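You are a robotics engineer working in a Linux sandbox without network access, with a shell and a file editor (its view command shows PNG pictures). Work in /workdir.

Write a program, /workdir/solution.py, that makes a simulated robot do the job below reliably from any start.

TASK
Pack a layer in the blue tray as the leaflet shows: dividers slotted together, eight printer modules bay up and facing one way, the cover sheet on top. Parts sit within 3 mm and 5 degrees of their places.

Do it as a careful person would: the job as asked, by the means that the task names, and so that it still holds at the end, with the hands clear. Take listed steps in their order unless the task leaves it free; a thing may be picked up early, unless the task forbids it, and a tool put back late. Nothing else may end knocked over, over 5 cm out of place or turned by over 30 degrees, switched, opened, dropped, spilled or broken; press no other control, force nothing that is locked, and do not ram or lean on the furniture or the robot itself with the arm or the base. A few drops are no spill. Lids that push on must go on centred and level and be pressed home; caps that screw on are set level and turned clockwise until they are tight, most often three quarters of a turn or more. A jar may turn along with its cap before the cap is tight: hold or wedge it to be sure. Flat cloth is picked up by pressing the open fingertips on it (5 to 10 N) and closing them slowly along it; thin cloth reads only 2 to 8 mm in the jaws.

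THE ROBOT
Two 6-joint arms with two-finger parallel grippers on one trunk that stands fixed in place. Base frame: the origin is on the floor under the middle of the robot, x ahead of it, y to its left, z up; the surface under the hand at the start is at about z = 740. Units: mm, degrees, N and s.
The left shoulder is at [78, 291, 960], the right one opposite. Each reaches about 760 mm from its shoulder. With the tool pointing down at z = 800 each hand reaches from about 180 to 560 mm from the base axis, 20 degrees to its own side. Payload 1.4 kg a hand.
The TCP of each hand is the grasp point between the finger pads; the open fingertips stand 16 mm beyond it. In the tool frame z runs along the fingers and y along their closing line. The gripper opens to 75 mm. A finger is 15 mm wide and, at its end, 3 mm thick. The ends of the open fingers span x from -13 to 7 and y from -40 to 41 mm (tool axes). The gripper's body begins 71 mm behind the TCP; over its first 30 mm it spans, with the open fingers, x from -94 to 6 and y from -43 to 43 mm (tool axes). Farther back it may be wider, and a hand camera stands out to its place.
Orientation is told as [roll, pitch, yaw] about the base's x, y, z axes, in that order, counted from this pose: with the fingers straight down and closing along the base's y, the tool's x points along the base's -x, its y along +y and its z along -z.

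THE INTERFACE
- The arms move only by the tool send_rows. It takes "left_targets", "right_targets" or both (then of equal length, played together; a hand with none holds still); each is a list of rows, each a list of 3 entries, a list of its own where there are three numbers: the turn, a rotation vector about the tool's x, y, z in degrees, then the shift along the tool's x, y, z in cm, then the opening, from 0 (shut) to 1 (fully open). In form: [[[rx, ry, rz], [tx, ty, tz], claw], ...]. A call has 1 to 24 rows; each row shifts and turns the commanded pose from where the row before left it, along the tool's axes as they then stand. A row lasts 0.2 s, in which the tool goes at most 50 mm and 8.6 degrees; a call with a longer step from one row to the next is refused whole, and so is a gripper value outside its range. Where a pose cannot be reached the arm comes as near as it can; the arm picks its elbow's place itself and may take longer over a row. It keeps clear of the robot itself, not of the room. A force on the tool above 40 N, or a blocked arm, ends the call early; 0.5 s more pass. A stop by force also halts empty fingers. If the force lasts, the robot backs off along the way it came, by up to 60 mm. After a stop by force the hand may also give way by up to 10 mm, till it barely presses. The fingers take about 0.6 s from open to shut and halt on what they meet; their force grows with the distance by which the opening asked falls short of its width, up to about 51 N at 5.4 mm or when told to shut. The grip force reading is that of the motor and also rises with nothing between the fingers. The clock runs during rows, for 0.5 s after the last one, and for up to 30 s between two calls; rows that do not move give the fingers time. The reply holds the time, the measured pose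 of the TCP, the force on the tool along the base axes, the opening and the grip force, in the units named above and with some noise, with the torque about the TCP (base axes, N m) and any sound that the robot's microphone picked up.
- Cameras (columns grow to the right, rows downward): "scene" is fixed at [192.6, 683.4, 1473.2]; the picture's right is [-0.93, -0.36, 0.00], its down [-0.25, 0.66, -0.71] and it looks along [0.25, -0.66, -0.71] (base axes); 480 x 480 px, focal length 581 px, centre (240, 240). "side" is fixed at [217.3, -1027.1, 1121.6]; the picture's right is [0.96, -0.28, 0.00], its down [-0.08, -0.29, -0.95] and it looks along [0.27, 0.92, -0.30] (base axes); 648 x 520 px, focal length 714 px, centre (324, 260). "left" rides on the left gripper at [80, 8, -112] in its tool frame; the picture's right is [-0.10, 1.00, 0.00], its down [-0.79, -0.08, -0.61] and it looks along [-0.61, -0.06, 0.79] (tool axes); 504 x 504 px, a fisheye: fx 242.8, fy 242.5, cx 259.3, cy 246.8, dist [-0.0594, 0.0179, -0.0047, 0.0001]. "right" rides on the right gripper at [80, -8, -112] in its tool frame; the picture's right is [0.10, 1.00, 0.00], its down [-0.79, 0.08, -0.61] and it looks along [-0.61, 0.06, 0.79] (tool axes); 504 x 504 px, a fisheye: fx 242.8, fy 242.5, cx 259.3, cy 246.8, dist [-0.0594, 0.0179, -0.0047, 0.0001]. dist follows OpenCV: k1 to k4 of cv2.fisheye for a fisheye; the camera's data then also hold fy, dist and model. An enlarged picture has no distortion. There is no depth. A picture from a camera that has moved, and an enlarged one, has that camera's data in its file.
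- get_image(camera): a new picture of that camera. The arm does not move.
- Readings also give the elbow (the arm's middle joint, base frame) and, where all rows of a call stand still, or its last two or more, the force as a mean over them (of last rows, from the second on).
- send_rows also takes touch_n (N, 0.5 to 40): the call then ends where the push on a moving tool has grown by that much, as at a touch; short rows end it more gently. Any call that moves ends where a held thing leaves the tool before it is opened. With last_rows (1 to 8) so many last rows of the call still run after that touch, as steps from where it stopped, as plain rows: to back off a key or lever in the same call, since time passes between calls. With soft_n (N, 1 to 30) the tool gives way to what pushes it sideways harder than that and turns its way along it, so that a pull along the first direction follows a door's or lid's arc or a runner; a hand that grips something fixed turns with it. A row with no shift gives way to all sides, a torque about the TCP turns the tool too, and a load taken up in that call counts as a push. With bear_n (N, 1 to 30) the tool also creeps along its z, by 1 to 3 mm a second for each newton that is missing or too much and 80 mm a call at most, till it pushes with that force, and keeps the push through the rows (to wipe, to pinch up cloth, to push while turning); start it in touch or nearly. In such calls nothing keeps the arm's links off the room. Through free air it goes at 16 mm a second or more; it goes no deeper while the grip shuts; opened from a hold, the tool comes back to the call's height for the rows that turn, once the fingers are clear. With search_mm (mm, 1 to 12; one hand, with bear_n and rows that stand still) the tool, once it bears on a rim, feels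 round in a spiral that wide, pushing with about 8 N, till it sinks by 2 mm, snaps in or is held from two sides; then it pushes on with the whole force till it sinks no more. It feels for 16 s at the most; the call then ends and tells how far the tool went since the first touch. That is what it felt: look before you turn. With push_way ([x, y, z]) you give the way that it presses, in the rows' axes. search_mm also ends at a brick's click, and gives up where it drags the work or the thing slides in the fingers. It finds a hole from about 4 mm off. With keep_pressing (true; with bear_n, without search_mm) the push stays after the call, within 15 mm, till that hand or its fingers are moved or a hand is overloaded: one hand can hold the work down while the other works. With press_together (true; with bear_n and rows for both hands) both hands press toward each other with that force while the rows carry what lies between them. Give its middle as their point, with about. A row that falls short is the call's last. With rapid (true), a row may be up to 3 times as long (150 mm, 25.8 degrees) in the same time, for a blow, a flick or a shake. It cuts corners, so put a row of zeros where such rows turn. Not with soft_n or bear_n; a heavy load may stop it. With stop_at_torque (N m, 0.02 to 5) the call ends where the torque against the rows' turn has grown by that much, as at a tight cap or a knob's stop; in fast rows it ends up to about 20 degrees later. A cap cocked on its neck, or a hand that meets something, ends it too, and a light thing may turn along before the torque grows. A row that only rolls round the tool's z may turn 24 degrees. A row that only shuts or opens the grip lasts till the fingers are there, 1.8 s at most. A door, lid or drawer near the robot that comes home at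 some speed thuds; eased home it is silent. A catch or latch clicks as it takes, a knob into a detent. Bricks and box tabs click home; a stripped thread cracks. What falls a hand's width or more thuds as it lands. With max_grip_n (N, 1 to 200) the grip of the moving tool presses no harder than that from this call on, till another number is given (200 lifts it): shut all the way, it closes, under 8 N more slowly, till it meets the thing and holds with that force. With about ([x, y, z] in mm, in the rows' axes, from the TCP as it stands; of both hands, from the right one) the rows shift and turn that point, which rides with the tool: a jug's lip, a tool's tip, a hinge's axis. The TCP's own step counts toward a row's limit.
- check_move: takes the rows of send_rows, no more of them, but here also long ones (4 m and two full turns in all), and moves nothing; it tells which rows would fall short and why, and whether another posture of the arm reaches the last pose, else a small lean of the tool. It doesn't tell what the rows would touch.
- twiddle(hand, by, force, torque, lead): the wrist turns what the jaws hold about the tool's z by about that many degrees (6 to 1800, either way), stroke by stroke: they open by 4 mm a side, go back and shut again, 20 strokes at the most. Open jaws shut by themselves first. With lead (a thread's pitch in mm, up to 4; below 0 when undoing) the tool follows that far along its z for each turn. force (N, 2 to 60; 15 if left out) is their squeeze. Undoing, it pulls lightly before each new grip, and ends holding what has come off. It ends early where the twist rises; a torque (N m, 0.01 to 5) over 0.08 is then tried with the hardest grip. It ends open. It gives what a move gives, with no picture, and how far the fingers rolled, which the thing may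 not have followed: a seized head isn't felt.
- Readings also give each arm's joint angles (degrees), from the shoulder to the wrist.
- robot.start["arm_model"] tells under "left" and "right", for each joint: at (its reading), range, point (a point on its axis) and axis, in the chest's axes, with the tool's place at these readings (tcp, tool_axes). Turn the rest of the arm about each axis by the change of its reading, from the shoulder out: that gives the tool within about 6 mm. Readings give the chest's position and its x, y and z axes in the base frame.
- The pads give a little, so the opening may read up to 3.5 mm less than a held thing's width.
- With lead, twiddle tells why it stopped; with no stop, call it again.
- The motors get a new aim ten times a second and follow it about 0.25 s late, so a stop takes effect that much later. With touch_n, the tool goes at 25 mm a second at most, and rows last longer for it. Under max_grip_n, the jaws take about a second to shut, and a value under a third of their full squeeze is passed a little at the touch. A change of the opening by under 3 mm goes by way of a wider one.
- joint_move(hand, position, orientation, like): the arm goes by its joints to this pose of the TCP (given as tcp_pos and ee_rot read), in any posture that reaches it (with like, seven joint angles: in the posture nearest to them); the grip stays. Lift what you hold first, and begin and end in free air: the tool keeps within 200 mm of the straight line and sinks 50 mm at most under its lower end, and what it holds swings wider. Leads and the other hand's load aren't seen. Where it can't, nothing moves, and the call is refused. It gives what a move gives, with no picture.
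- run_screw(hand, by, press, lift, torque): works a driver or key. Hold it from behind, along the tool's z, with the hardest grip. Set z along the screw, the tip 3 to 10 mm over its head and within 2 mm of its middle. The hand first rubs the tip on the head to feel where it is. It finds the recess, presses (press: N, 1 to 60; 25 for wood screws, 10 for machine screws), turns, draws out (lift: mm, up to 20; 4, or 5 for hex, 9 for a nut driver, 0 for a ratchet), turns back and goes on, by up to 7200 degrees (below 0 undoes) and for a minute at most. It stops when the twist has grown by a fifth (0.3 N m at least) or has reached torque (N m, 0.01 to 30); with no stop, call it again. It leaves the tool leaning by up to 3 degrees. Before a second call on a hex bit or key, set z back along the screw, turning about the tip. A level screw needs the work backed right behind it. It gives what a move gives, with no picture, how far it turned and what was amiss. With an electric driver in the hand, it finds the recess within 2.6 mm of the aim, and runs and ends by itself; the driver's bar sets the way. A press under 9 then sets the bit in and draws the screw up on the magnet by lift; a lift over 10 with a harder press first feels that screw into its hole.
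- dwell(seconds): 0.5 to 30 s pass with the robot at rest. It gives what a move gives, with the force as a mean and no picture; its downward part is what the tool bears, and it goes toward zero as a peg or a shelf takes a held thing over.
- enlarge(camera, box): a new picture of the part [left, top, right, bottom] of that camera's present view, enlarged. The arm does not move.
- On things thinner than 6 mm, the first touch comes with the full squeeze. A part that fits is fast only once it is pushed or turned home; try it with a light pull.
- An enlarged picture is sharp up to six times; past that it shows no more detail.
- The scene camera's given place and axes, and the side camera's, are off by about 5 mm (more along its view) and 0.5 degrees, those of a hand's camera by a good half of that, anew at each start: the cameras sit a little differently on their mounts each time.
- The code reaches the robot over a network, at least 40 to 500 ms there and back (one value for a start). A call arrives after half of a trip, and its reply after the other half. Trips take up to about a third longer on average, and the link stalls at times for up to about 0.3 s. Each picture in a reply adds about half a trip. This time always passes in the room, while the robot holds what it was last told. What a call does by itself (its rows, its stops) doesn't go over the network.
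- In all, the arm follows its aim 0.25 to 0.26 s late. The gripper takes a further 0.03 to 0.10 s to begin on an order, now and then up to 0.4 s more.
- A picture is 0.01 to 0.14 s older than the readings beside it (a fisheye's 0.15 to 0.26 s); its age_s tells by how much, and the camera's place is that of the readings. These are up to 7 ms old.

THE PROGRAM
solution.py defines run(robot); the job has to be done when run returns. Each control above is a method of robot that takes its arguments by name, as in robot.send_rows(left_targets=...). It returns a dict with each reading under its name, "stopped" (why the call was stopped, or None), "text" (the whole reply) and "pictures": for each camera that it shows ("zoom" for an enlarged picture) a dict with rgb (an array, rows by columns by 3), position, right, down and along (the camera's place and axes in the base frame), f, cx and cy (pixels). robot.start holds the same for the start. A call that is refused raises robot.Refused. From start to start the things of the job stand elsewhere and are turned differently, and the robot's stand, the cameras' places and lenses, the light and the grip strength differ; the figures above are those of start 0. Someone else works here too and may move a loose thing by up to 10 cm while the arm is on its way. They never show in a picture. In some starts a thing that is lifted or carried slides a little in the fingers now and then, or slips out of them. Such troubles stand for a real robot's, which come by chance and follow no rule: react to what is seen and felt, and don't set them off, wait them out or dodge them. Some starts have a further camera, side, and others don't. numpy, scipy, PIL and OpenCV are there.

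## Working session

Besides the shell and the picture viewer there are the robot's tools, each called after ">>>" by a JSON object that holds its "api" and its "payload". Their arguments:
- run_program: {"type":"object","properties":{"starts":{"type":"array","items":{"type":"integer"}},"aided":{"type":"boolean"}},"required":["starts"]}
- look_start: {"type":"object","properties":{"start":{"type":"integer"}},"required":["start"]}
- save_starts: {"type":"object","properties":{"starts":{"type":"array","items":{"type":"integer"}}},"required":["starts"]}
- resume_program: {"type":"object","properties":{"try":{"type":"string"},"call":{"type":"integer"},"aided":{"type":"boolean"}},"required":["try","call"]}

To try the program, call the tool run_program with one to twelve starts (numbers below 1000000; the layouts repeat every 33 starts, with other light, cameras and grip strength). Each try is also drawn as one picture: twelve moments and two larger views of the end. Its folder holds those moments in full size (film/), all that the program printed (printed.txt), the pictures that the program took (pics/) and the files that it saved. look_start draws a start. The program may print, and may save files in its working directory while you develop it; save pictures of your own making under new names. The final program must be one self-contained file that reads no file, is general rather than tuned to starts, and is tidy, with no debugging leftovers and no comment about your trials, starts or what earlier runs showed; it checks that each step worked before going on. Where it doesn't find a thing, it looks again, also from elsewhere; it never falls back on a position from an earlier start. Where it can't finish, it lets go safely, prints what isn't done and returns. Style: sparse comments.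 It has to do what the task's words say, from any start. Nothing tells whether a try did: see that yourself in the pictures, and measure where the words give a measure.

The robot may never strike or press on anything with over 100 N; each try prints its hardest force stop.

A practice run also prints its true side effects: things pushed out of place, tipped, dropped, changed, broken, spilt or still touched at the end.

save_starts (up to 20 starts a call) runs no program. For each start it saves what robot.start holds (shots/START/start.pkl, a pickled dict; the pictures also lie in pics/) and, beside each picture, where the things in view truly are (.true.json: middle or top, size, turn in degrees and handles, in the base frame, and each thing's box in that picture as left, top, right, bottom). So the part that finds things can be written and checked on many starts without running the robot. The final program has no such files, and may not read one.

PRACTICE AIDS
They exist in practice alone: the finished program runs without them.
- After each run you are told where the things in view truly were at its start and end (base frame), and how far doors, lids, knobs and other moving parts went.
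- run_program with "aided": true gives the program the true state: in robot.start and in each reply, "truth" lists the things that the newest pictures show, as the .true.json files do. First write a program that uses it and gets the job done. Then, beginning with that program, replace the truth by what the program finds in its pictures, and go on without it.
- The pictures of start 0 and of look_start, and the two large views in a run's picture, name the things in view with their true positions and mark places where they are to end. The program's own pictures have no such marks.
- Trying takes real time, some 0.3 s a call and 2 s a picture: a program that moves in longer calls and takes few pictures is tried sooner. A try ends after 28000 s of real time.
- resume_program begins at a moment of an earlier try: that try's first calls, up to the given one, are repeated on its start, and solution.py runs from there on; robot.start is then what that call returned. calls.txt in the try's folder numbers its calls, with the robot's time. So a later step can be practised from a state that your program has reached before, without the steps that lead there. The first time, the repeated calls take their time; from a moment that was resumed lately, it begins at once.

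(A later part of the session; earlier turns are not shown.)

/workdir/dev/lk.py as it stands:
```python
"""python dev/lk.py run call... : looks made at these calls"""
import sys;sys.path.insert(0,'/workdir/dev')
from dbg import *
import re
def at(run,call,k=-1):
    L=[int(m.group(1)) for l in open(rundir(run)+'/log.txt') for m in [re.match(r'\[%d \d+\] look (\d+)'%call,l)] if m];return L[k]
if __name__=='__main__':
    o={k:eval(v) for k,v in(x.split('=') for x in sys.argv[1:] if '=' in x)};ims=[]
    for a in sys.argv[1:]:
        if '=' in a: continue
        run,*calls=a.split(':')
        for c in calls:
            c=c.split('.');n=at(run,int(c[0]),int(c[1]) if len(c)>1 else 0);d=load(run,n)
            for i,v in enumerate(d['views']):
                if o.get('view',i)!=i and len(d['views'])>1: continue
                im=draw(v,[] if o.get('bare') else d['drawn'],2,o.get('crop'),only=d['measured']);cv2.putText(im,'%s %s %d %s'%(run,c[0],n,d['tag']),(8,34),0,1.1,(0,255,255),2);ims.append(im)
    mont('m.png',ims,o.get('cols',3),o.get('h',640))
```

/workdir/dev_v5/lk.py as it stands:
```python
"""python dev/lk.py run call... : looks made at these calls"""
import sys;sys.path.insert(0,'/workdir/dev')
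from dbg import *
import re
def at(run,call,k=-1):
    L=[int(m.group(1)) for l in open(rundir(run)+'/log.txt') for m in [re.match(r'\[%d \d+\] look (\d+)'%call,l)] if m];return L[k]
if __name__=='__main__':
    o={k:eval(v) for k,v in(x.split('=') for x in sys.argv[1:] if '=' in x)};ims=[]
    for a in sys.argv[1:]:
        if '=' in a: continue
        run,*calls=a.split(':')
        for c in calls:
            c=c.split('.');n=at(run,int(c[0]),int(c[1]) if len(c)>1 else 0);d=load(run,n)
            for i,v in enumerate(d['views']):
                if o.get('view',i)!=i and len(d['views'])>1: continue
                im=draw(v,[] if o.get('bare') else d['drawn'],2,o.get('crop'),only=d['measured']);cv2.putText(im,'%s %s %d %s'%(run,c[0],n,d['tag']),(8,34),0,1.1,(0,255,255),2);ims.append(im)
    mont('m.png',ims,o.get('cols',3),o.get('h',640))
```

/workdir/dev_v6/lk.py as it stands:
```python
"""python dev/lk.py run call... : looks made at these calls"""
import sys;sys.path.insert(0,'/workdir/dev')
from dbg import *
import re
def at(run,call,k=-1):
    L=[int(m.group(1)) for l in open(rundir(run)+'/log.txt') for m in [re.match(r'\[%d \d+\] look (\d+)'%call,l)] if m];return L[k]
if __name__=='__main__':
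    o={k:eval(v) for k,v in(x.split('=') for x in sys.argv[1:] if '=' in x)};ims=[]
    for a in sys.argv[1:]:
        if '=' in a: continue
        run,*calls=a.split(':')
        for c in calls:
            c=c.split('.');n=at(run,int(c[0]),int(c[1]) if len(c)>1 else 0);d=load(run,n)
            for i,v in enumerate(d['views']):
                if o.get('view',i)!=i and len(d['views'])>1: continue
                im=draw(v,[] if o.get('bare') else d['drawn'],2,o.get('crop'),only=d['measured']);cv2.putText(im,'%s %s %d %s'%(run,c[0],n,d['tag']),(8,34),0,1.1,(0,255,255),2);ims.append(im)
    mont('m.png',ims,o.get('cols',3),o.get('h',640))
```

View /workdir/runs/032_start239/film.png

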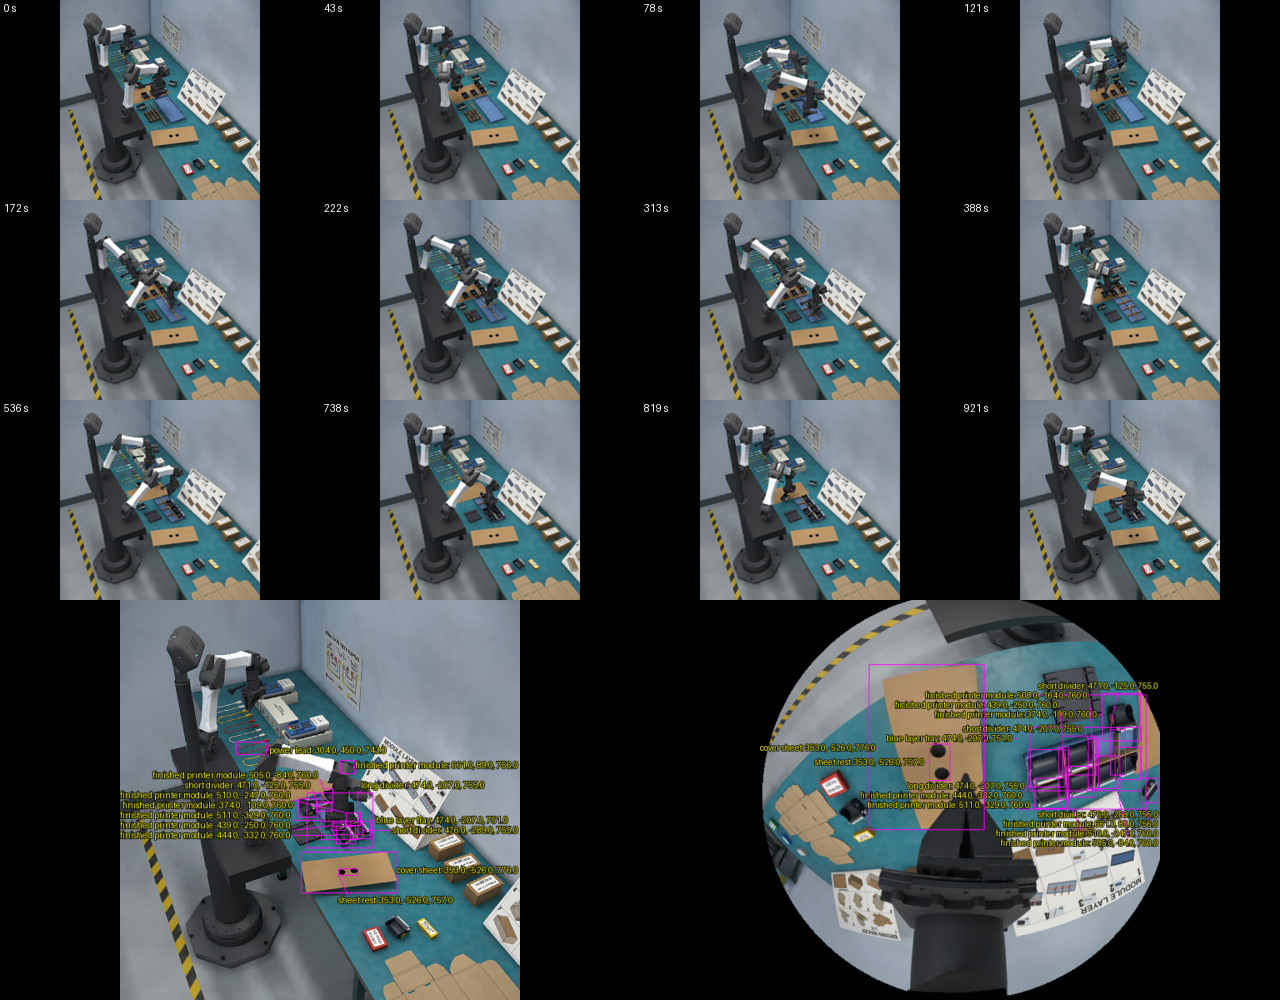

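```bash
cd /workdir && sed -n '/^\[491 /,/^\[507 /p' runs/032_start239/log.txt | grep -v "TRAY\|PALM" | cut -c1-170 | head -90; python dev/lk.py 32_239:494.0:498.0:498.-1:507.0 cols=3 h=520 2>&1 | tail -5
```

```text
[491 829] vantage right 360 58 -159.56
[494 831] look 246 module 
      MODULE [0.55 0.92 0.72]/197 moved [-6.04  2.79 -4.1  12.76  0.88  3.15] sd [0.3  0.13 0.8  1.48 0.72 0.21]
[494 831] look 247 module 
      MODULE [0.54 0.91 0.7 ]/197 moved [-6.3   3.22 -4.71 13.47  0.94  3.15] sd [0.33 0.12 0.86 1.52 0.75 0.21]
[494 831] look 248 module 
      MODULE [0.44 0.55 0.49]/207 moved [-2.18 -1.48 -1.81 13.19 -2.24  1.88] sd [0.5  0.99 1.32 1.65 0.84 0.59]
[494 831] look 249 module 
      MODULE [0.54 0.91 0.7 ]/197 moved [-6.3   3.22 -4.71 13.47  0.94  3.15] sd [0.33 0.12 0.86 1.52 0.75 0.21]
[494 831] look 250 module 
      MODULE [0.44 0.55 0.49]/207 moved [-2.18 -1.48 -1.81 13.19 -2.24  1.88] sd [0.5  0.99 1.32 1.65 0.84 0.59]
[494 831] look 251 module 
      MODULE [0.23 0.71 0.54]/156 moved [ 4.42 -2.03  0.57 -5.38  2.67  1.06] sd [1.2  1.05 1.91 0.63 0.83 0.42]
[494 831] look 252 module 
      MODULE [0.18 0.61 0.19]/174 moved [3.75 0.67 2.48 0.6  0.47 2.7 ] sd [1.75 0.75 3.55 2.71 1.79 0.26]
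[494 831] look 253 module 
      MODULE [0.43 0.81 0.68]/202 moved [-1.56  0.06  0.74  2.12  0.64 -0.1 ] sd [0.31 0.1  0.76 0.92 0.74 0.21]
[494 831] look 254 module 
      MODULE [0.36 0.77 0.52]/205 moved [ 2.46  0.01  2.39  4.17 -4.42 -0.85] sd [0.66 0.1  1.04 1.14 0.71 0.2 ]
[494 831] candidate [ 373.79 -108.2 ] False 0.55 0.0 vs truth [-1.21  3.8  -4.  ] yaw -2.0 tilt 22
[495 831] look 255 module 
      MODULE [0.08 0.32 0.06]/175 moved [-4.36 -0.98  1.59  1.28 -1.8   2.72] sd [5.89 1.65 3.5  5.6  4.39 0.56]
[495 831] look 256 module 
      MODULE [0.08 0.32 0.06]/174 moved [-4.4  -0.96  1.6   1.3  -1.81  2.72] sd [5.9  1.65 3.5  5.6  4.39 0.56]
[495 831] look 257 module 
      MODULE [0.11 0.17 0.1 ]/205 moved [ 6.53  2.58 -2.17 -0.34 -2.13  9.97] sd [4.44 1.85 3.16 2.74 3.12 1.85]
[495 831] look 258 module 
      MODULE [0.09 0.35 0.08]/165 moved [-3.94 -2.82  1.49  2.31 -1.56  2.7 ] sd [5.53 1.42 3.53 4.69 4.4  0.63]
[495 831] look 259 module 
      MODULE [0.12 0.14 0.12]/196 moved [-0.79 -1.73  0.17  3.96 -1.41  8.12] sd [5.03 1.58 3.4  5.01 4.35 1.96]
[495 831] look 260 module 
      MODULE [0.32 0.69 0.23]/65 moved [ 0.74 -2.58  0.18  0.64  0.12  1.62] sd [4.96 1.36 3.51 5.62 4.79 0.42]
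[495 831] look 261 module 
      MODULE [0.42 0.22 0.29]/97 moved [ 1.21 -0.95  0.85  1.7  -0.43  8.7 ] sd [4.78 1.17 3.01 3.66 2.46 0.69]
[495 831] candidate [619.79 -64.7 ] False 0.0 0.0 vs truth [114.79  19.3   -4.  ] yaw -76.0 tilt 0
[496 831] look 262 module 
      MODULE [0.32 0.7  0.23]/66 moved [ 1.44 -2.03  0.34  1.63  0.75  1.7 ] sd [4.9  1.23 3.45 5.06 4.64 0.36]
[496 831] look 263 module 
      MODULE [0.32 0.7  0.23]/66 moved [ 1.55 -2.01  0.38  1.67  0.78  1.7 ] sd [4.91 1.23 3.45 5.06 4.64 0.35]
[496 831] look 264 module 
      MODULE [0.44 0.46 0.46]/96 moved [-1.6  -2.59 -0.94  1.96 -0.63  1.49] sd [4.79 1.69 3.28 2.77 4.64 2.38]
[496 831] look 265 module 
      MODULE [0.22 0.6  0.16]/67 moved [-0.   -0.36 -0.01  0.14 -0.05  1.65] sd [8.   1.37 4.   5.85 4.99 0.51]
[496 831] look 266 module 
      MODULE [0.32 0.45 0.43]/98 moved [ 0.42 -0.77  0.01  0.64 -0.24  1.73] sd [5.17 1.86 3.33 5.82 4.47 2.41]
[496 831] look 267 module 
      MODULE [0.08 0.33 0.06]/173 moved [-3.94 -1.29  1.42  1.18 -1.59  2.71] sd [5.87 1.65 3.51 5.61 4.4  0.55]
[496 831] look 268 module 
      MODULE [0.11 0.15 0.1 ]/203 moved [ 4.06  1.65 -1.39 -1.56 -1.2  10.39] sd [4.35 1.92 3.17 2.91 3.12 1.9 ]
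[496 831] look 269 module 
      MODULE [0.37 0.47 0.43]/96 moved [ 3.01 -0.44  1.02  0.93  0.82  0.41] sd [5.09 1.64 3.25 5.68 4.55 2.25]
[496 831] look 270 module 
      MODULE [0.39 0.45 0.44]/97 moved [ 2.17 -0.12  0.67  2.54  0.34  0.17] sd [4.98 1.63 3.34 4.85 4.69 2.13]
[496 831] candidate [ 630.29 -109.7 ] False 0.44 0.0 vs truth [125.29 -25.7   -4.  ] yaw -76.0 tilt 0
[498 831] look 271 packed 
      MODULE [0.54 0.57 0.59]/101 moved [-1.24  3.48 -0.04 -0.1   0.08  1.67] sd [0.47 0.35 0.3  0.5  0.48 0.59] 
[498 831] look 272 packed 
      MODULE [0.63 0.63 0.62]/101 moved [-0.47  0.11 -0.02 -0.04  0.11  1.17] sd [0.44 0.33 0.3  0.5  0.48 0.41] 
[498 831] look 273 packed 
      MODULE [0.35 0.57 0.55]/101 moved [-0.31 -0.02  0.   -0.01 -0.02  1.2 ] sd [0.51 0.34 0.3  0.5  0.47 0.45] 
[498 831] candidate [ 415.74 -100.8 ] True 0.63 0.24 vs truth [40.74 11.2  -0.07] yaw 0.5 tilt 22
[498 831] vantage left 360 58 163.44
[501 842] look 274 module 
      MODULE [0.44 0.62 0.5 ]/137 moved [-7.17 -2.32  2.17  5.11 -1.69  1.69] sd [0.92 0.27 0.83 1.46 0.92 0.33]
[501 842] look 275 module 
      MODULE [0.43 0.63 0.49]/138 moved [-6.31 -1.95  1.54  5.4  -1.37  1.85] sd [0.91 0.28 0.82 1.34 0.82 0.3 ]
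[501 842] look 276 module 
      MODULE [0.25 0.57 0.44]/113 moved [-0.02 -3.55 -0.07  2.56  1.63  4.72] sd [2.68 1.71 1.89 1.69 0.65 0.54]
[501 842] look 277 module 
      MODULE [0.43 0.76 0.51]/142 moved [-9.64 -0.6   3.22  9.26 -4.24  1.01] sd [0.92 0.21 0.94 1.26 1.14 0.29]
[501 842] look 278 module 
      MODULE [0.2  0.55 0.5 ]/118 moved [-0.59 -3.12  1.61  2.05 -1.22  1.83] sd [2.97 2.27 2.43 2.05 0.72 0.78]
[501 842] look 279 module 
      MODULE [0.24 0.46 0.39]/45 moved [-2.8   0.08  0.64  1.12 -1.73  3.01] sd [4.79 2.03 3.26 4.57 1.04 0.58]
[501 842] look 280 module 
      MODULE [0.26 0.44 0.25]/83 moved [-4.03 -2.11  2.23 -1.13  2.12 -4.98] sd [3.15 0.65 2.91 1.11 1.67 0.77]
[501 842] look 281 module 
      MODULE [0.33 0.73 0.45]/148 moved [-3.82 -0.02  1.9   3.9  -1.66 -0.46] sd [0.92 0.21 0.85 1.2  1.07 0.26]
[501 842] look 282 module 
      MODULE [0.42 0.71 0.5 ]/148 moved [-0.58 -0.07  2.11  4.01  0.17  0.06] sd [0.9  0.2  0.84 0.81 0.82 0.25]
[501 842] candidate [364.  -99.5] False 0.44 0.0 vs truth [-11.   12.5  -4. ] yaw -2.0 tilt 22
[502 842] look 283 module 
      MODULE [0.94 0.99 0.98]/129 moved [-7.11 -3.86 -4.35 -0.23 -0.82 -0.9 ] sd [2.16 0.96 1.51 0.31 0.29 0.19]
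[502 842]    lift 5.85
[502 842] candidate [649.25 105.2 ] True 0.94 0.85 vs truth [-11.75  16.2    1.5 ] yaw 1.1 tilt 0
[503 842] look 284 module 
      MODULE [0.19 0.31 0.28]/179 moved [ 1.31  0.1   0.53  0.12 -5.9   4.93] sd [3.84 1.75 2.15 0.61 0.38 0.29]
[503 842] look 285 module 
      MODULE [0.17 0.31 0.29]/180 moved [-0.01 -0.59 -0.51  0.24 -5.56  4.74] sd [2.47 1.21 1.48 0.47 0.43 0.32]
[503 842] look 286 module 
```

View /workdir/m.png

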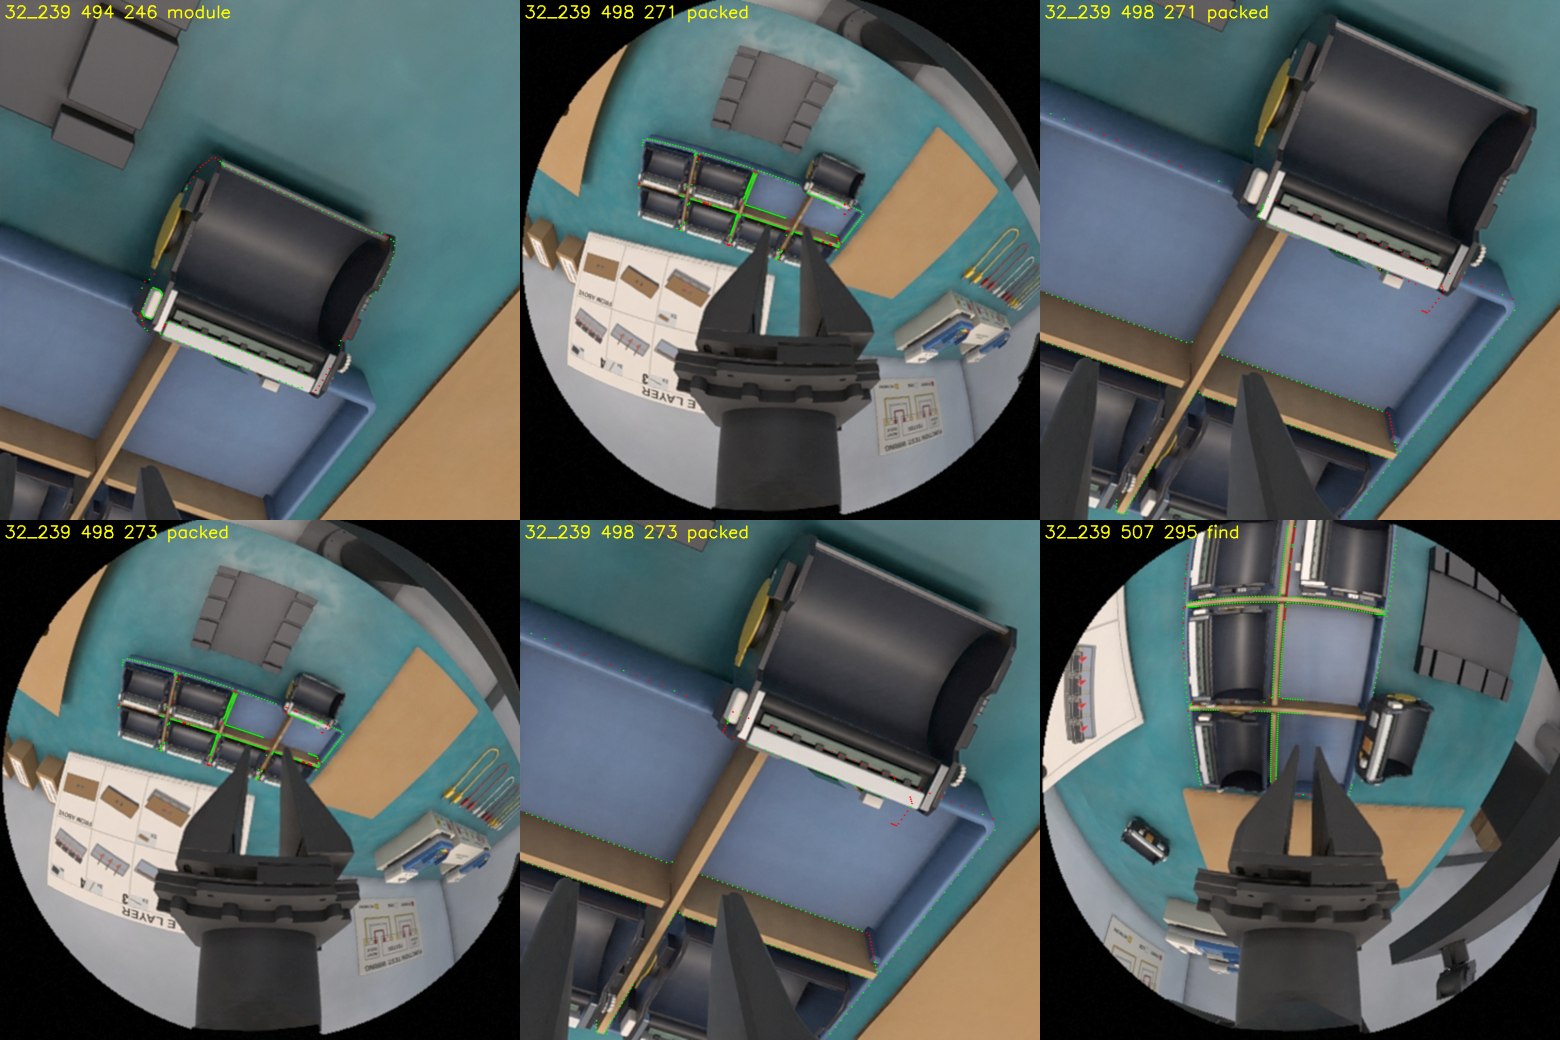

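```bash
cd /workdir && W=200 ./lg 32 241 'STEP module 4' 30; echo ....; W=200 ./lg 32 241 'STEP checking' 45
```

```text
[377 708] STEP module 4
[377 708] MOVE 3 left cell 7.49 [632.83 287.43 757.09] -90.02 grip 3.5 6.4 [649.22 12.87 760.]
[380 716] lift -1.74
[380 716] at module [-5.76 -1.45 0.11 0.84 0.22 0.36] [0.88 0.92 0.96] vs truth [-11.62 7.19 -1.8] yaw 0.3 tilt 0
[384 724] gripped 3.2 [2.17 0.4 -0.24 -0.1 0.14 0.05]
[386 726] held [-33.34 -5.21 9.31] [-0.03 -0.26 0.12 -0.19 0.17 0.48] [0.84 0.89 0.98]
[391 738] held [-33.2 -5.19 9.67] [-0.12 -0.05 -0.31 0.59 0. -0.2] [0.89 0.88 0.97]
[396 746] watch [-3.01 0.34 3.73 0.28 -0.25 0.48] in hand [0. -0.03 -0.12 0.12 -0.06 0.02] [0.31 0.43 0.37] [0.5 0.94 0.98]
[396 746] tips 3.71 2.39
[401 754] watch [0.88 -0.94 1.41 0.39 -0.22 0.26] in hand [0. -0.03 -0.11 0.03 -0.11 0.02] [0.31 0.43 0.37] [0.4 0.93 0.97]
[401 754] TROUBLE fill_cell (3,) the tray was lost from sight
[402 758] MOVE 3 left cell 0 [650.43 11.99 805.25] -100.38 grip 3.2 0 [653.27 12.39 760.]
[406 762] held [-33.18 -5.17 9.63] [-0.03 0.05 0.15 0.04 0.12 0.03] [0.77 0.84 0.89]
[410 769] watch [-0.55 -1.98 1.07 -0.04 0.13 0.35] in hand [0. -0.03 -0.13 -0.07 -0.14 0.03] [0.31 0.42 0.36] [0.53 0.94 0.98]
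[410 769] tips 1.33 2.42
[414 774] watch [0.73 0.12 2.88 0.66 0.44 -0.51] in hand [-0. -0.02 -0.08 -0.1 -0.1 0.02] [0.31 0.41 0.32] [0.45 0.94 0.98]
[414 774] tips 3.12 2.42
[418 784] vantage left 230 35 154.05
[422 786] packed 3 [1.14 -0.54 -0.06 0.06 0.1 -0.69] moved [0.44 -0.69] [0.93 0.79 0.8] [42. 36. 20.]/0/0 [122. 34. 20.]/1/0 [-40. 34. 20.]/0/0 [-123. 34. 20.]/-1/0
[422 786] STEP module 5
[422 786] MOVE 4 right cell 14.03 [334.34 117.38 760.5] 125.93 grip 1.6 9.0 [542.21 -218.12 760.]
[426 801] lift -3.06
[426 801] at module [4.34 2.5 1.72 -0.89 -0.84 -0.34] [0.95 0.98 0.95] vs truth [-16.63 5.14 2.96] yaw -0.0 tilt 26
[429 808] gripped 2.7 [0.37 0.49 -0.65 -0.27 0.12 0.01]
[431 810] held [5.57 -27.68 6.1] [-0.88 -0.18 -0.55 -0.45 -0.06 0.03] [0.94 0.99 0.95]
[432 814] route arch (np.float64(2.0), 4, np.float64(0.0))
[436 821] held [5.58 -27.72 6.58] [-0.06 -0.19 -1.38 -1.9 0.16 0.06] [0.98 0.98 0.95]
[441 830] watch [0.77 0.12 1.93 -1.64 0.86 0.17] in hand [-0.21 -0.08 -0.52 -1.1 0.64 0.3] [0.95 0.99 0.97] [0.92 0.98 0.93]
[441 830] tips 3.18 1.97
[447 839] packed 4 [1.13 -1.08 -0.02 0.03 0.14 -0.18] moved [0.24 -0.82] [0.97 0.99 0.94] [42. 36. 20.]/0/0 [124. -36. 20.]/0/0 [122. 34. 20.]/1/0 [-40. 34. 20.]/0/0 [-123. 34. 20.]/-1/0
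....
[596 1134] STEP checking the modules
[596 1134] vantage right 230 54 -167.36
[600 1140] packed 0 [-1. -1.76 0.05 0.07 0.04 1.34] moved [0.62 -0.34] [0.97 0.99 0.99] [42. 36. 20.]/0/0 [124. -36. 20.]/0/0 [40. -35. 20.]/1/0 [122. 34. 20.]/1/0 [-40. 34. 20.]/0/0 [-124. -37. 20.]/
[602 1140] packed 1 [1.63 -0.19 -0.01 0.01 0.14 0.5] moved [0.67 -0.35] [0.97 0.98 0.98] [42. 36. 20.]/0/0 [124. -36. 20.]/0/0 [40. -35. 20.]/1/0 [122. 34. 20.]/1/0 [-40. 34. 20.]/0/0 [-124. -37. 20.]
[604 1140] packed 4 [0.98 -1.14 0.03 0.06 0.05 -0.25] moved [-0.15 -0.06] [0.97 0.99 0.98] [42. 36. 20.]/0/0 [124. -36. 20.]/0/0 [40. -35. 20.]/1/0 [122. 34. 20.]/1/0 [-40. 34. 20.]/0/0 [-124. -37. 20
[606 1140] packed 5 [-0.14 0.15 -0. 0.1 0.19 0.66] moved [0.22 0.05] [0.97 0.98 0.98] [42. 36. 20.]/0/0 [124. -36. 20.]/0/0 [40. -35. 20.]/1/0 [122. 34. 20.]/1/0 [-40. 34. 20.]/0/0 [-124. -37. 20.]/0/
[606 1140] vantage right 230 40 -153.4
[611 1156] packed 2 [1.6 -0.7 0.03 0.07 0.15 0.25] moved [0.05 -0.29] [0.97 0.98 0.99] [42. 36. 20.]/0/0 [124. -36. 20.]/0/0 [40. -35. 20.]/1/0 [122. 34. 20.]/1/0 [-40. 34. 20.]/0/0 [-124. -37. 20.]/0
[611 1156] vantage right 230 35 -152.32
[615 1162] packed 3 [0.83 -5.54 -0.06 0.07 0.25 -0.52] moved [-0.26 -5.01] [0.95 0.98 0.99] [42. 36. 20.]/0/0 [124. -36. 20.]/0/0 [40. -35. 20.]/1/0 [122. 34. 20.]/1/0 [-40. 34. 20.]/0/0 [-124. -37. 2
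[617 1162] packed 6 [0.85 -7.14 -0.05 -0.1 0.04 -0.27] moved [0.34 -6.5] [0.81 0.99 0.99] [42. 36. 20.]/0/0 [124. -36. 20.]/0/0 [40. -35. 20.]/1/0 [122. 34. 20.]/1/0 [-40. 34. 20.]/0/0 [-124. -37. 20.
[619 1162] vantage right 230 35 -148.42
[623 1173] packed 7 [-0.54 -1.27 0.01 0.1 0.23 0.48] moved [0.03 0.2] [0.92 0.97 0.99] [42. 36. 20.]/0/0 [124. -36. 20.]/0/0 [40. -35. 20.]/1/0 [122. 34. 20.]/1/0 [-40. 34. 20.]/0/0 [-124. -37. 20.]/0
[623 1173] MOVE 3 left cell 8.03 [644.66 13.22 759.94] -101.08 grip 3.5 6.4 [650.26 13.02 760.]
[627 1187] at module [-1.23 2.53 -0.01 -0. 0. 0.04] [0.95 0.98 0.99] vs truth [-15.62 8.94 -0.06] yaw 1.0 tilt 0
[631 1198] gripped 2.9 [0.8 0.38 0.24 0.08 -0.26 -0.1]
[633 1201] held [-33.33 -10.34 10.86] [-0.05 6.41 -1.08 -0.43 0.36 0.08] [0.52 0.71 0.59]
[637 1207] held [-33.3 -10.25 11.21] [-0.07 0.14 -0.24 0.77 0.06 0.15] [0.85 0.85 0.92]
[642 1218] watch [-1.92 -1.52 0.65 -0.25 0.09 -0.04] in hand [-0. -0.03 -0.15 0. -0.14 0.02] [0.3 0.44 0.39] [0.32 0.86 0.8]
[642 1218] TROUBLE check_cells () the tray was lost from sight
[643 1222] vantage right 230 54 -167.45
[647 1226] packed 0 [-1.01 -1.61 0.06 0.08 0.04 1.34] moved [-0.01 0.15] [0.97 0.99 0.99] [42. 36. 20.]/0/0 [124. -36. 20.]/0/0 [40. -35. 20.]/1/0 [122. 34. 20.]/1/0 [-40. 34. 20.]/0/0 [-124. -37. 20.
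[649 1226] packed 1 [1.52 0.05 -0. 0.02 0.14 0.35] moved [-0.11 0.24] [0.97 0.97 0.98] [42. 36. 20.]/0/0 [124. -36. 20.]/0/0 [40. -35. 20.]/1/0 [122. 34. 20.]/1/0 [-40. 34. 20.]/0/0 [-124. -37. 20.]/0
[651 1226] packed 4 [1.03 -1.25 0.04 0.07 0.05 -0.19] moved [0.05 -0.11] [0.97 0.99 0.98] [42. 36. 20.]/0/0 [124. -36. 20.]/0/0 [40. -35. 20.]/1/0 [122. 34. 20.]/1/0 [-40. 34. 20.]/0/0 [-124. -37. 20.
[653 1226] packed 5 [-0.12 0.05 -0.01 0. 0.15 0.57] moved [0.02 -0.1] [0.93 0.99 0.98] [42. 36. 20.]/0/0 [124. -36. 20.]/0/0 [40. -35. 20.]/1/0 [122. 34. 20.]/1/0 [-40. 34. 20.]/0/0 [-124. -37. 20.]/0
[653 1226] vantage right 230 40 -153.34
[659 1243] packed 2 [1.56 -0.44 0.03 0.07 0.12 0.13] moved [-0.04 0.26] [0.95 0.98 0.99] [42. 36. 20.]/0/0 [124. -36. 20.]/0/0 [40. -35. 20.]/1/0 [122. 34. 20.]/1/0 [-40. 34. 20.]/0/0 [-124. -37. 20.]
[661 1243] vantage right 230 49 -153.96
[665 1250] packed 6 [4. -6.56 6.13 4.07 0.3 0.63] moved [3.14 0.58] [0.79 0.86 0.87] [42. 36. 20.]/0/0 [124. -36. 20.]/0/0 [40. -35. 20.]/1/0 [122. 34. 20.]/1/0 [-40. 34. 20.]/0/0 [-124. -37. 20.]/0/0
[667 1250] packed 7 [-1.1 -0.97 0.02 0.06 0.02 0.06] moved [-0.56 0.31] [0.64 0.97 0.97] [42. 36. 20.]/0/0 [124. -36. 20.]/0/0 [40. -35. 20.]/1/0 [122. 34. 20.]/1/0 [-40. 34. 20.]/0/0 [-124. -37. 20.]
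[667 1250] MOVE 3 left cell 0 [311.82 420.09 938.94] -65.14 grip 2.9 0 [649.24 12.27 760.]
[671 1273] held [-33.29 -10.29 11.25] [-0.01 0.08 0.11 0.04 0.16 -0.04] [0.89 0.88 0.97]
[675 1280] watch [-2.05 -1.22 0.98 -0.44 -0.07 -0.02] in hand [0. -0.03 -0.14 0.04 -0.13 0.02] [0.3 0.44 0.39] [0.39 0.85 0.8]
[675 1280] TROUBLE check_cells () the tray was lost from sight
[676 1285] vantage right 230 54 -167.45
[680 1288] packed 0 [-1. -1.66 0.05 0.1 0.03 1.29] moved [0.01 -0.04] [0.97 0.99 0.99] [42. 36. 20.]/0/0 [124. -36. 20.]/0/0 [40. -35. 20.]/1/0 [122. 34. 20.]/1/0 [-40. 34. 20.]/0/0 [-124. -37. 20.]/0
[682 1288] packed 1 [1.61 -0.14 -0.01 0.06 0.15 0.44] moved [0.09 -0.19] [0.97 0.98 0.98] [42. 36. 20.]/0/0 [124. -36. 20.]/0/0 [40. -35. 20.]/1/0 [122. 34. 20.]/1/0 [-40. 34. 20.]/0/0 [-124. -37. 20.
[684 1288] packed 4 [1.03 -1.24 0.03 0.08 0.07 -0.22] moved [0. 0.02] [0.97 0.99 0.98] [42. 36. 20.]/0/0 [124. -36. 20.]/0/0 [40. -35. 20.]/1/0 [122. 34. 20.]/1/0 [-40. 34. 20.]/0/0 [-124. -37. 20.]/0
[686 1288] packed 5 [-0.11 0.06 -0.01 0.01 0.18 0.59] moved [0.01 0.01] [0.91 0.98 0.98] [42. 36. 20.]/0/0 [124. -36. 20.]/0/0 [40. -35. 20.]/1/0 [122. 34. 20.]/1/0 [-40. 34. 20.]/0/0 [-124. -37. 20.]
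[686 1288] vantage right 230 40 -153.32
[692 1306] packed 2 [1.61 -0.47 0.03 0.09 0.16 0.07] moved [0.05 -0.04] [0.9 0.98 0.99] [42. 36. 20.]/0/0 [124. -36. 20.]/0/0 [40. -35. 20.]/1/0 [122. 34. 20.]/1/0 [-40. 34. 20.]/0/0 [-124. -37. 20.]/
[694 1306] packed 6 [0.98 -0.48 0.06 0.03 0.18 -0.06] moved [-2.92 5.67] [0.98 0.97 0.96] [42. 36. 20.]/0/0 [124. -36. 20.]/0/0 [40. -35. 20.]/1/0 [122. 34. 20.]/1/0 [-40. 34. 20.]/0/0 [-124. -37. 20.
[696 1306] packed 7 [-0.51 -1.29 -0.03 -0.04 0.18 0.38] moved [0.59 -0.32] [0.92 0.99 0.98] [42. 36. 20.]/0/0 [124. -36. 20.]/0/0 [40. -35. 20.]/1/0 [122. 34. 20.]/1/0 [-40. 34. 20.]/0/0 [-124. -37. 2
[696 1306] MOVE 3 left cell 0 [312.19 421.11 938.79] -65.3 grip 2.9 0 [649.58 10.88 760.]
[700 1322] held [-33.24 -9.94 11.71] [-0.02 -0.15 -0.07 0.48 -0.16 0.09] [0.85 0.71 0.88]
```

```bash
cd /workdir && W=200 ./lg 32 234 'STEP module 8' 130
```

```text
[648 1164] STEP module 8
[648 1164] MOVE 7 left cell 35.0 [361.02 343.98 760.51] 67.77 grip 1.6 10.0 [526.83 -7.9 760.]
[649 1171] route arch (np.float64(15.5), 30, np.float64(0.10526315789473684))
[651 1174] lift 1.09
[651 1174] at module [-0.64 3.5 1.65 0.52 -0.71 0.24] [0.93 0.97 0.97] vs truth [16.2 -3.15 2.48] yaw -1.7 tilt 26
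[654 1181] gripped 1.5 [-0.84 -0.93 0.18 0.45 -0.08 -0.33]
[656 1183] held [2.52 -28.77 8.77] [-0.56 0.68 -1.73 -1.55 -0.18 0.9] [0.81 0.89 0.91]
[657 1186] route arch (np.float64(4.545454545454546), 8, np.float64(0.09090909090909091))
[662 1197] held [1.33 -29.09 10.36] [0.94 -0.07 -2.6 -2.1 1.66 -0.12] [0.88 0.86 0.95]
[669 1208] watch [-0.78 1.41 2.37 -0.31 -0.97 -1.02] in hand [-0.34 -0.21 -0.55 -0.37 -0.74 -1.25] [0.79 0.99 0.98] [0.71 0.84 0.83]
[669 1208] tips 4.28 1.5
[672 1212] watch [-0.87 1.1 2.05 -0.83 0. -0.09] in hand [-0.05 -0.24 -0.44 -1.17 -0.51 -1.08] [0.76 0.99 0.96] [0.69 0.94 0.82]
[672 1212] tips 3.73 1.5
[676 1218] watch [0.05 -0.33 1.85 -0.01 -0.12 0.01] in hand [-0.26 -0.26 -0.47 -0.35 -0.93 -1.36] [0.8 0.98 0.97] [0.65 0.94 0.82]
[676 1218] tips 3.57 1.5
[682 1227] packed 7 [0.23 -1.59 -0.03 -0.04 0.1 -0.27] moved [0.4 -1.17] [0.79 0.99 0.97] [-121. -37. 20.]/0/0 [-41. 35. 20.]/1/0 [40. -34. 20.]/1/0 [41. 35. 20.]/1/0 [-122. 34. 20.]/0/0 [123. -36. 20
[682 1227] STEP checking the modules
[682 1227] vantage right 230 54 -170.14
[686 1234] packed 0 [0.16 -0.48 -0.11 -0.06 0.07 0.95] moved [-0.01 -0.56] [0.96 0.98 0.98] [-121. -37. 20.]/0/0 [-41. 35. 20.]/1/0 [40. -34. 20.]/1/0 [41. 35. 20.]/1/0 [-122. 34. 20.]/0/0 [123. -36. 
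[688 1234] vantage right 230 49 -166.73
[693 1245] packed 1 [0.37 -1.59 0.01 0.1 0.02 1.06] moved [-0. -0.52] [0.93 0.97 0.97] [-121. -37. 20.]/0/0 [-41. 35. 20.]/1/0 [40. -34. 20.]/1/0 [41. 35. 20.]/1/0 [-122. 34. 20.]/0/0 [123. -36. 20.]/
[695 1245] packed 4 [-0.65 -2.15 0.08 0.22 -0.18 0.57] moved [-0.42 0.05] [0.95 0.99 0.98] [-121. -37. 20.]/0/0 [-41. 35. 20.]/1/0 [40. -34. 20.]/1/0 [41. 35. 20.]/1/0 [-122. 34. 20.]/0/0 [123. -36. 2
[697 1245] packed 5 [-0.94 -0.09 0.03 0.1 0.01 0.33] moved [0.15 -0.04] [0.97 0.99 0.98] [-121. -37. 20.]/0/0 [-41. 35. 20.]/1/0 [40. -34. 20.]/1/0 [41. 35. 20.]/1/0 [-122. 34. 20.]/0/0 [123. -36. 20.
[697 1245] vantage right 270 54 -153.51
[701 1253] packed 2 [0.38 -0.86 -0.03 0.03 0.01 0.17] moved [-0.23 -1.01] [0.96 0.97 0.97] [-121. -37. 20.]/0/0 [-41. 35. 20.]/1/0 [40. -34. 20.]/1/0 [41. 35. 20.]/1/0 [-122. 34. 20.]/0/0 [123. -36. 2
[703 1253] packed 3 [1.27 -2.28 -0.02 0.01 0.07 -0.11] moved [0.53 -1.15] [0.83 0.9 0.92] [-121. -37. 20.]/0/0 [-41. 35. 20.]/1/0 [40. -34. 20.]/1/0 [41. 35. 20.]/1/0 [-122. 34. 20.]/0/0 [123. -36. 20
[705 1253] packed 6 [0.38 0.09 0.05 0.15 0.05 0.09] moved [0.23 0.07] [0.97 0.98 0.97] [-121. -37. 20.]/0/0 [-41. 35. 20.]/1/0 [40. -34. 20.]/1/0 [41. 35. 20.]/1/0 [-122. 34. 20.]/0/0 [123. -36. 20.]/
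[707 1253] packed 7 [1.42 -1.69 0.01 0.1 0.12 -0.28] moved [1.19 -0.09] [0.91 0.96 0.96] [-121. -37. 20.]/0/0 [-41. 35. 20.]/1/0 [40. -34. 20.]/1/0 [41. 35. 20.]/1/0 [-122. 34. 20.]/0/0 [123. -36. 20.
[707 1253] MOVE 3 left cell 2.8 [593.89 -6.02 759.98] -85.68 grip 3.5 2.8 [596.07 -4.58 760.]
[711 1270] at module [-3.81 0.28 -0. -0. 0. 0.42] [0.83 0.9 0.92] vs truth [9.88 -7.2 -0.02] yaw -1.3 tilt 0
[715 1278] gripped 2.8 [-0.95 0.24 0.34 0.23 -0.26 -0.07]
[717 1281] held [-33.02 -3.83 10.57] [-0.41 -0.28 -0.2 0.61 0.29 1.] [0.79 0.67 0.66]
[721 1286] held [-32.74 -3.94 10.58] [-0.23 -0.12 0.04 -0.22 -0.11 -0.32] [0.75 0.81 0.81]
[726 1294] watch [-0.31 0.41 4.06 2.94 -0.07 0.26] in hand [-0.26 -0.14 -0.56 2.68 0.08 0.36] [0.8 0.71 0.74] [0.78 0.86 0.85]
[726 1294] tips 5.82 1.5
[731 1301] watch [0.9 1.02 4.09 -0.19 -3.07 -0.51] in hand [-0.19 0.05 -0.09 0.9 -1.34 0.66] [0.38 0.35 0.31] [0.42 0.81 0.81]
[731 1301] TROUBLE check_cells () the tray was lost from sight
[732 1306] vantage right 230 54 -170.02
[736 1309] packed 0 [0.12 -0.37 -0.04 0.03 -0.02 0.75] moved [-0.04 0.12] [0.96 0.99 0.99] [-121. -37. 20.]/0/0 [-41. 35. 20.]/1/0 [40. -34. 20.]/1/0 [41. 35. 20.]/1/0 [-123. 36. 74.]/-2/3 [123. -36. 
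[738 1309] packed 1 [6.87 -1.08 0.01 0.06 -0. 0.57] moved [6.51 0.39] [0.75 0.86 0.88] [-121. -37. 20.]/0/0 [-41. 35. 20.]/1/0 [40. -34. 20.]/1/0 [41. 35. 20.]/1/0 [-123. 36. 75.]/-2/3 [123. -36. 20.]
[740 1309] packed 4 [-0.34 -2.22 -0.03 0.1 0.01 0.68] moved [0.31 -0.07] [0.97 0.98 0.98] [-121. -37. 20.]/0/0 [-41. 35. 20.]/1/0 [40. -34. 20.]/1/0 [41. 35. 20.]/1/0 [-123. 36. 75.]/-2/3 [123. -36. 2
[742 1309] packed 5 [-0.62 -0.12 0.03 0.12 0.08 0.27] moved [0.32 -0.03] [0.86 0.99 0.99] [-121. -37. 20.]/0/0 [-41. 35. 20.]/1/0 [40. -34. 20.]/1/0 [41. 35. 20.]/1/0 [-123. 36. 75.]/-2/3 [123. -36. 2
[742 1309] vantage right 270 54 -153.7
[747 1324] packed 2 [0.31 -0.44 0.01 0.12 0.07 -0.02] moved [-0.06 0.42] [0.96 0.97 0.97] [-121. -37. 20.]/0/0 [-41. 35. 20.]/1/0 [40. -34. 20.]/1/0 [41. 35. 20.]/1/0 [123. -36. 20.]/1/0 [122. 36. 20.
[749 1324] packed 6 [0.39 0.11 0.04 0.1 0.06 0.04] moved [0.01 0.02] [0.97 0.98 0.97] [-121. -37. 20.]/0/0 [-41. 35. 20.]/1/0 [40. -34. 20.]/1/0 [41. 35. 20.]/1/0 [123. -36. 20.]/1/0 [122. 36. 20.]/1/
[751 1324] packed 7 [1.45 -1.54 0.01 0.09 0.1 -0.35] moved [0.03 0.15] [0.91 0.96 0.96] [-121. -37. 20.]/0/0 [-41. 35. 20.]/1/0 [40. -34. 20.]/1/0 [41. 35. 20.]/1/0 [123. -36. 20.]/1/0 [122. 36. 20.]/
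[751 1324] MOVE 1 left relay 0 [314.8 422. 946.31] -62.99 grip 2.8 0 [415. 55. 756.5]
[751 1324] route arch (np.float64(2.0), 4, np.float64(0.0))
[753 1335] held [-32.06 -3.18 10.36] [-0.49 -0.97 0.33 -0.87 1.36 -0.97] [0.96 0.95 0.99]
[759 1347] MOVE 1 right cell 14.52 [608.09 -173.53 760.01] -84.88 grip 3.5 2.0 [608.62 -166.59 760.]
[762 1350] at module [0.26 2.83 -0. 0. 0. 0.25] [0.75 0.86 0.88] vs truth [8.93 -16.53 0.01] yaw -1.6 tilt 0
[770 1367] TROUBLE check_cells () the fingers do not get down to a module
[771 1369] vantage right 230 54 -170.22
[775 1371] packed 0 [0.09 -0.17 0.02 0.1 -0.05 0.48] moved [-0.03 0.2] [0.97 0.99 0.99] [-121. -37. 20.]/0/0 [-41. 35. 20.]/1/0 [40. -34. 20.]/1/0 [39. 39. 20.]/0/0 [123. -36. 20.]/1/0 [122. 36. 20.]/
[777 1371] packed 1 [1.96 3.34 0.06 0.07 0.04 -1.28] moved [-4.87 4.47] [0.83 0.95 0.96] [-121. -37. 20.]/0/0 [-41. 35. 20.]/1/0 [40. -34. 20.]/1/0 [39. 39. 20.]/0/0 [123. -36. 20.]/1/0 [122. 36. 20.]
[779 1371] packed 4 [-0.3 -2.2 -0.03 0.1 0.03 0.58] moved [0.04 0.01] [0.97 0.99 0.98] [-121. -37. 20.]/0/0 [-41. 35. 20.]/1/0 [40. -34. 20.]/1/0 [39. 39. 20.]/0/0 [123. -36. 20.]/1/0 [122. 36. 20.]/1
[781 1371] packed 5 [-0.59 -0.17 0.02 0.1 0.07 0.24] moved [0.03 -0.05] [0.86 0.98 0.98] [-121. -37. 20.]/0/0 [-41. 35. 20.]/1/0 [40. -34. 20.]/1/0 [39. 39. 20.]/0/0 [123. -36. 20.]/1/0 [122. 36. 20.]
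[781 1371] vantage right 270 54 -153.49
[785 1382] packed 2 [0.38 -0.31 0.01 0.12 0.06 0.16] moved [0.07 0.14] [0.96 0.97 0.97] [-121. -37. 20.]/0/0 [-41. 35. 20.]/1/0 [40. -34. 20.]/1/0 [39. 39. 20.]/0/0 [123. -36. 20.]/1/0 [122. 36. 20.]/
[787 1382] packed 6 [0.4 0.14 0.03 0.08 0.04 0.09] moved [0.01 0.03] [0.97 0.98 0.97] [-121. -37. 20.]/0/0 [-41. 35. 20.]/1/0 [40. -34. 20.]/1/0 [39. 39. 20.]/0/0 [123. -36. 20.]/1/0 [122. 36. 20.]/1/
[789 1382] packed 7 [1.44 -1.6 0.03 0.15 0.13 -0.35] moved [-0.01 -0.06] [0.9 0.96 0.96] [-121. -37. 20.]/0/0 [-41. 35. 20.]/1/0 [40. -34. 20.]/1/0 [39. 39. 20.]/0/0 [123. -36. 20.]/1/0 [122. 36. 20.]
[789 1382] MOVE 1 right relay 21.11 [612.31 -169.99 760.06] -86.76 grip 3.5 9.4 [430. 175. 756.5]
[792 1393] at module [-1.62 3.74 -0.01 -0. 0. 0.19] [0.83 0.95 0.96] vs truth [9.95 -13.16 0.06] yaw -2.6 tilt 0
[800 1410] gripped 3.2 [-5.44 1.27 -0.82 -0.27 -1.02 0.3]
[802 1412] held [-33.19 1.25 11.05] [-0.09 -0.95 -0.52 0.91 -0.11 0.14] [0.78 0.48 0.68]
[806 1422] TROUBLE check_cells () a module does not sit in the fingers as it should
[807 1423] vantage right 230 54 -170.22
[811 1427] packed 0 [-0.16 -0.22 0.02 0.1 -0.06 0.48] moved [-0.25 -0.05] [0.97 0.98 0.98] [-121. -37. 20.]/0/0 [-41. 35. 20.]/1/0 [40. -33. 20.]/1/0 [42. 37. 20.]/-1/0 [123. -36. 20.]/1/0 [122. 36. 2
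[813 1427] packed 4 [-0.5 -2.21 0.06 0.14 -0.07 0.59] moved [-0.19 -0.] [0.97 0.98 0.98] [-121. -37. 20.]/0/0 [-41. 35. 20.]/1/0 [40. -33. 20.]/1/0 [42. 37. 20.]/-1/0 [123. -36. 20.]/1/0 [122. 36. 20.
[815 1427] packed 5 [-0.83 -0.12 0.03 0.12 0.08 0.28] moved [-0.24 0.05] [0.87 0.99 0.98] [-121. -37. 20.]/0/0 [-41. 35. 20.]/1/0 [40. -33. 20.]/1/0 [42. 37. 20.]/-1/0 [123. -36. 20.]/1/0 [122. 36. 20
[815 1427] vantage right 270 54 -153.51
[819 1434] packed 2 [0.18 0.09 0.07 0.21 0.14 0.2] moved [-0.2 0.4] [0.96 0.98 0.98] [-121. -37. 20.]/0/0 [-41. 35. 20.]/1/0 [40. -33. 20.]/1/0 [42. 37. 20.]/-1/0 [123. -36. 20.]/1/0 [122. 36. 20.]/1/
[821 1434] packed 6 [0.06 0.11 0.05 0.15 0.05 0.03] moved [-0.34 -0.04] [0.97 0.98 0.97] [-121. -37. 20.]/0/0 [-41. 35. 20.]/1/0 [40. -33. 20.]/1/0 [42. 37. 20.]/-1/0 [123. -36. 20.]/1/0 [122. 36. 20.
[823 1434] packed 7 [0.83 -1.75 0.02 0.14 0.11 -0.31] moved [-0.6 -0.15] [0.8 0.95 0.96] [-121. -37. 20.]/0/0 [-41. 35. 20.]/1/0 [40. -33. 20.]/1/0 [42. 37. 20.]/-1/0 [123. -36. 20.]/1/0 [122. 36. 20.
[823 1434] TROUBLE check_cells () a cell is out of reach
[823 1434] vantage right 230 54 -170.42
[827 1443] packed 0 [-0.15 -0.39 -0. 0.04 -0.02 0.53] moved [0.01 -0.17] [0.93 0.98 0.99] [-121. -37. 20.]/0/0 [-41. 35. 20.]/1/0 [40. -33. 20.]/1/0 [42. 37. 20.]/-1/0 [123. -36. 20.]/1/0 [122. 36. 20
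[829 1443] packed 4 [-0.48 -2.21 0.07 0.15 -0.06 0.55] moved [0.02 0.] [0.96 0.99 0.98] [-121. -37. 20.]/0/0 [-41. 35. 20.]/1/0 [40. -33. 20.]/1/0 [42. 37. 20.]/-1/0 [123. -36. 20.]/1/0 [122. 36. 20.]
[831 1443] packed 5 [-0.86 -0.11 0.02 0.09 0.1 0.23] moved [-0.04 0.] [0.8 0.98 0.98] [-121. -37. 20.]/0/0 [-41. 35. 20.]/1/0 [40. -33. 20.]/1/0 [42. 37. 20.]/-1/0 [123. -36. 20.]/1/0 [122. 36. 20.]/1
[831 1443] vantage right 270 54 -153.35
[835 1451] packed 2 [0.18 -0. 0.07 0.23 0.13 0.16] moved [-0. -0.09] [0.96 0.98 0.98] [-121. -37. 20.]/0/0 [-41. 35. 20.]/1/0 [40. -33. 20.]/1/0 [42. 37. 20.]/-1/0 [123. -36. 20.]/1/0 [122. 36. 20.]/1
[837 1451] packed 6 [0.07 0.12 0.05 0.14 0.04 0.06] moved [0.01 0.01] [0.97 0.98 0.97] [-121. -37. 20.]/0/0 [-41. 35. 20.]/1/0 [40. -33. 20.]/1/0 [42. 37. 20.]/-1/0 [123. -36. 20.]/1/0 [122. 36. 20.]/
[839 1451] packed 7 [0.87 -1.74 0.02 0.14 0.13 -0.3] moved [0.03 0.] [0.96 0.97 0.97] [-121. -37. 20.]/0/0 [-41. 35. 20.]/1/0 [40. -33. 20.]/1/0 [42. 37. 20.]/-1/0 [123. -36. 20.]/1/0 [122. 36. 20.]/1
[839 1451] TROUBLE check_cells () a cell is out of reach
[839 1451] route arch (np.float64(6.166666666666666), 12, np.float64(0.07142857142857142))
```

```bash
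cd /workdir && python dev/lk.py 32_241:615.-1:617.-1:396.0 cols=3 h=600 2>&1 | tail -5
```

```text
(no output)
```

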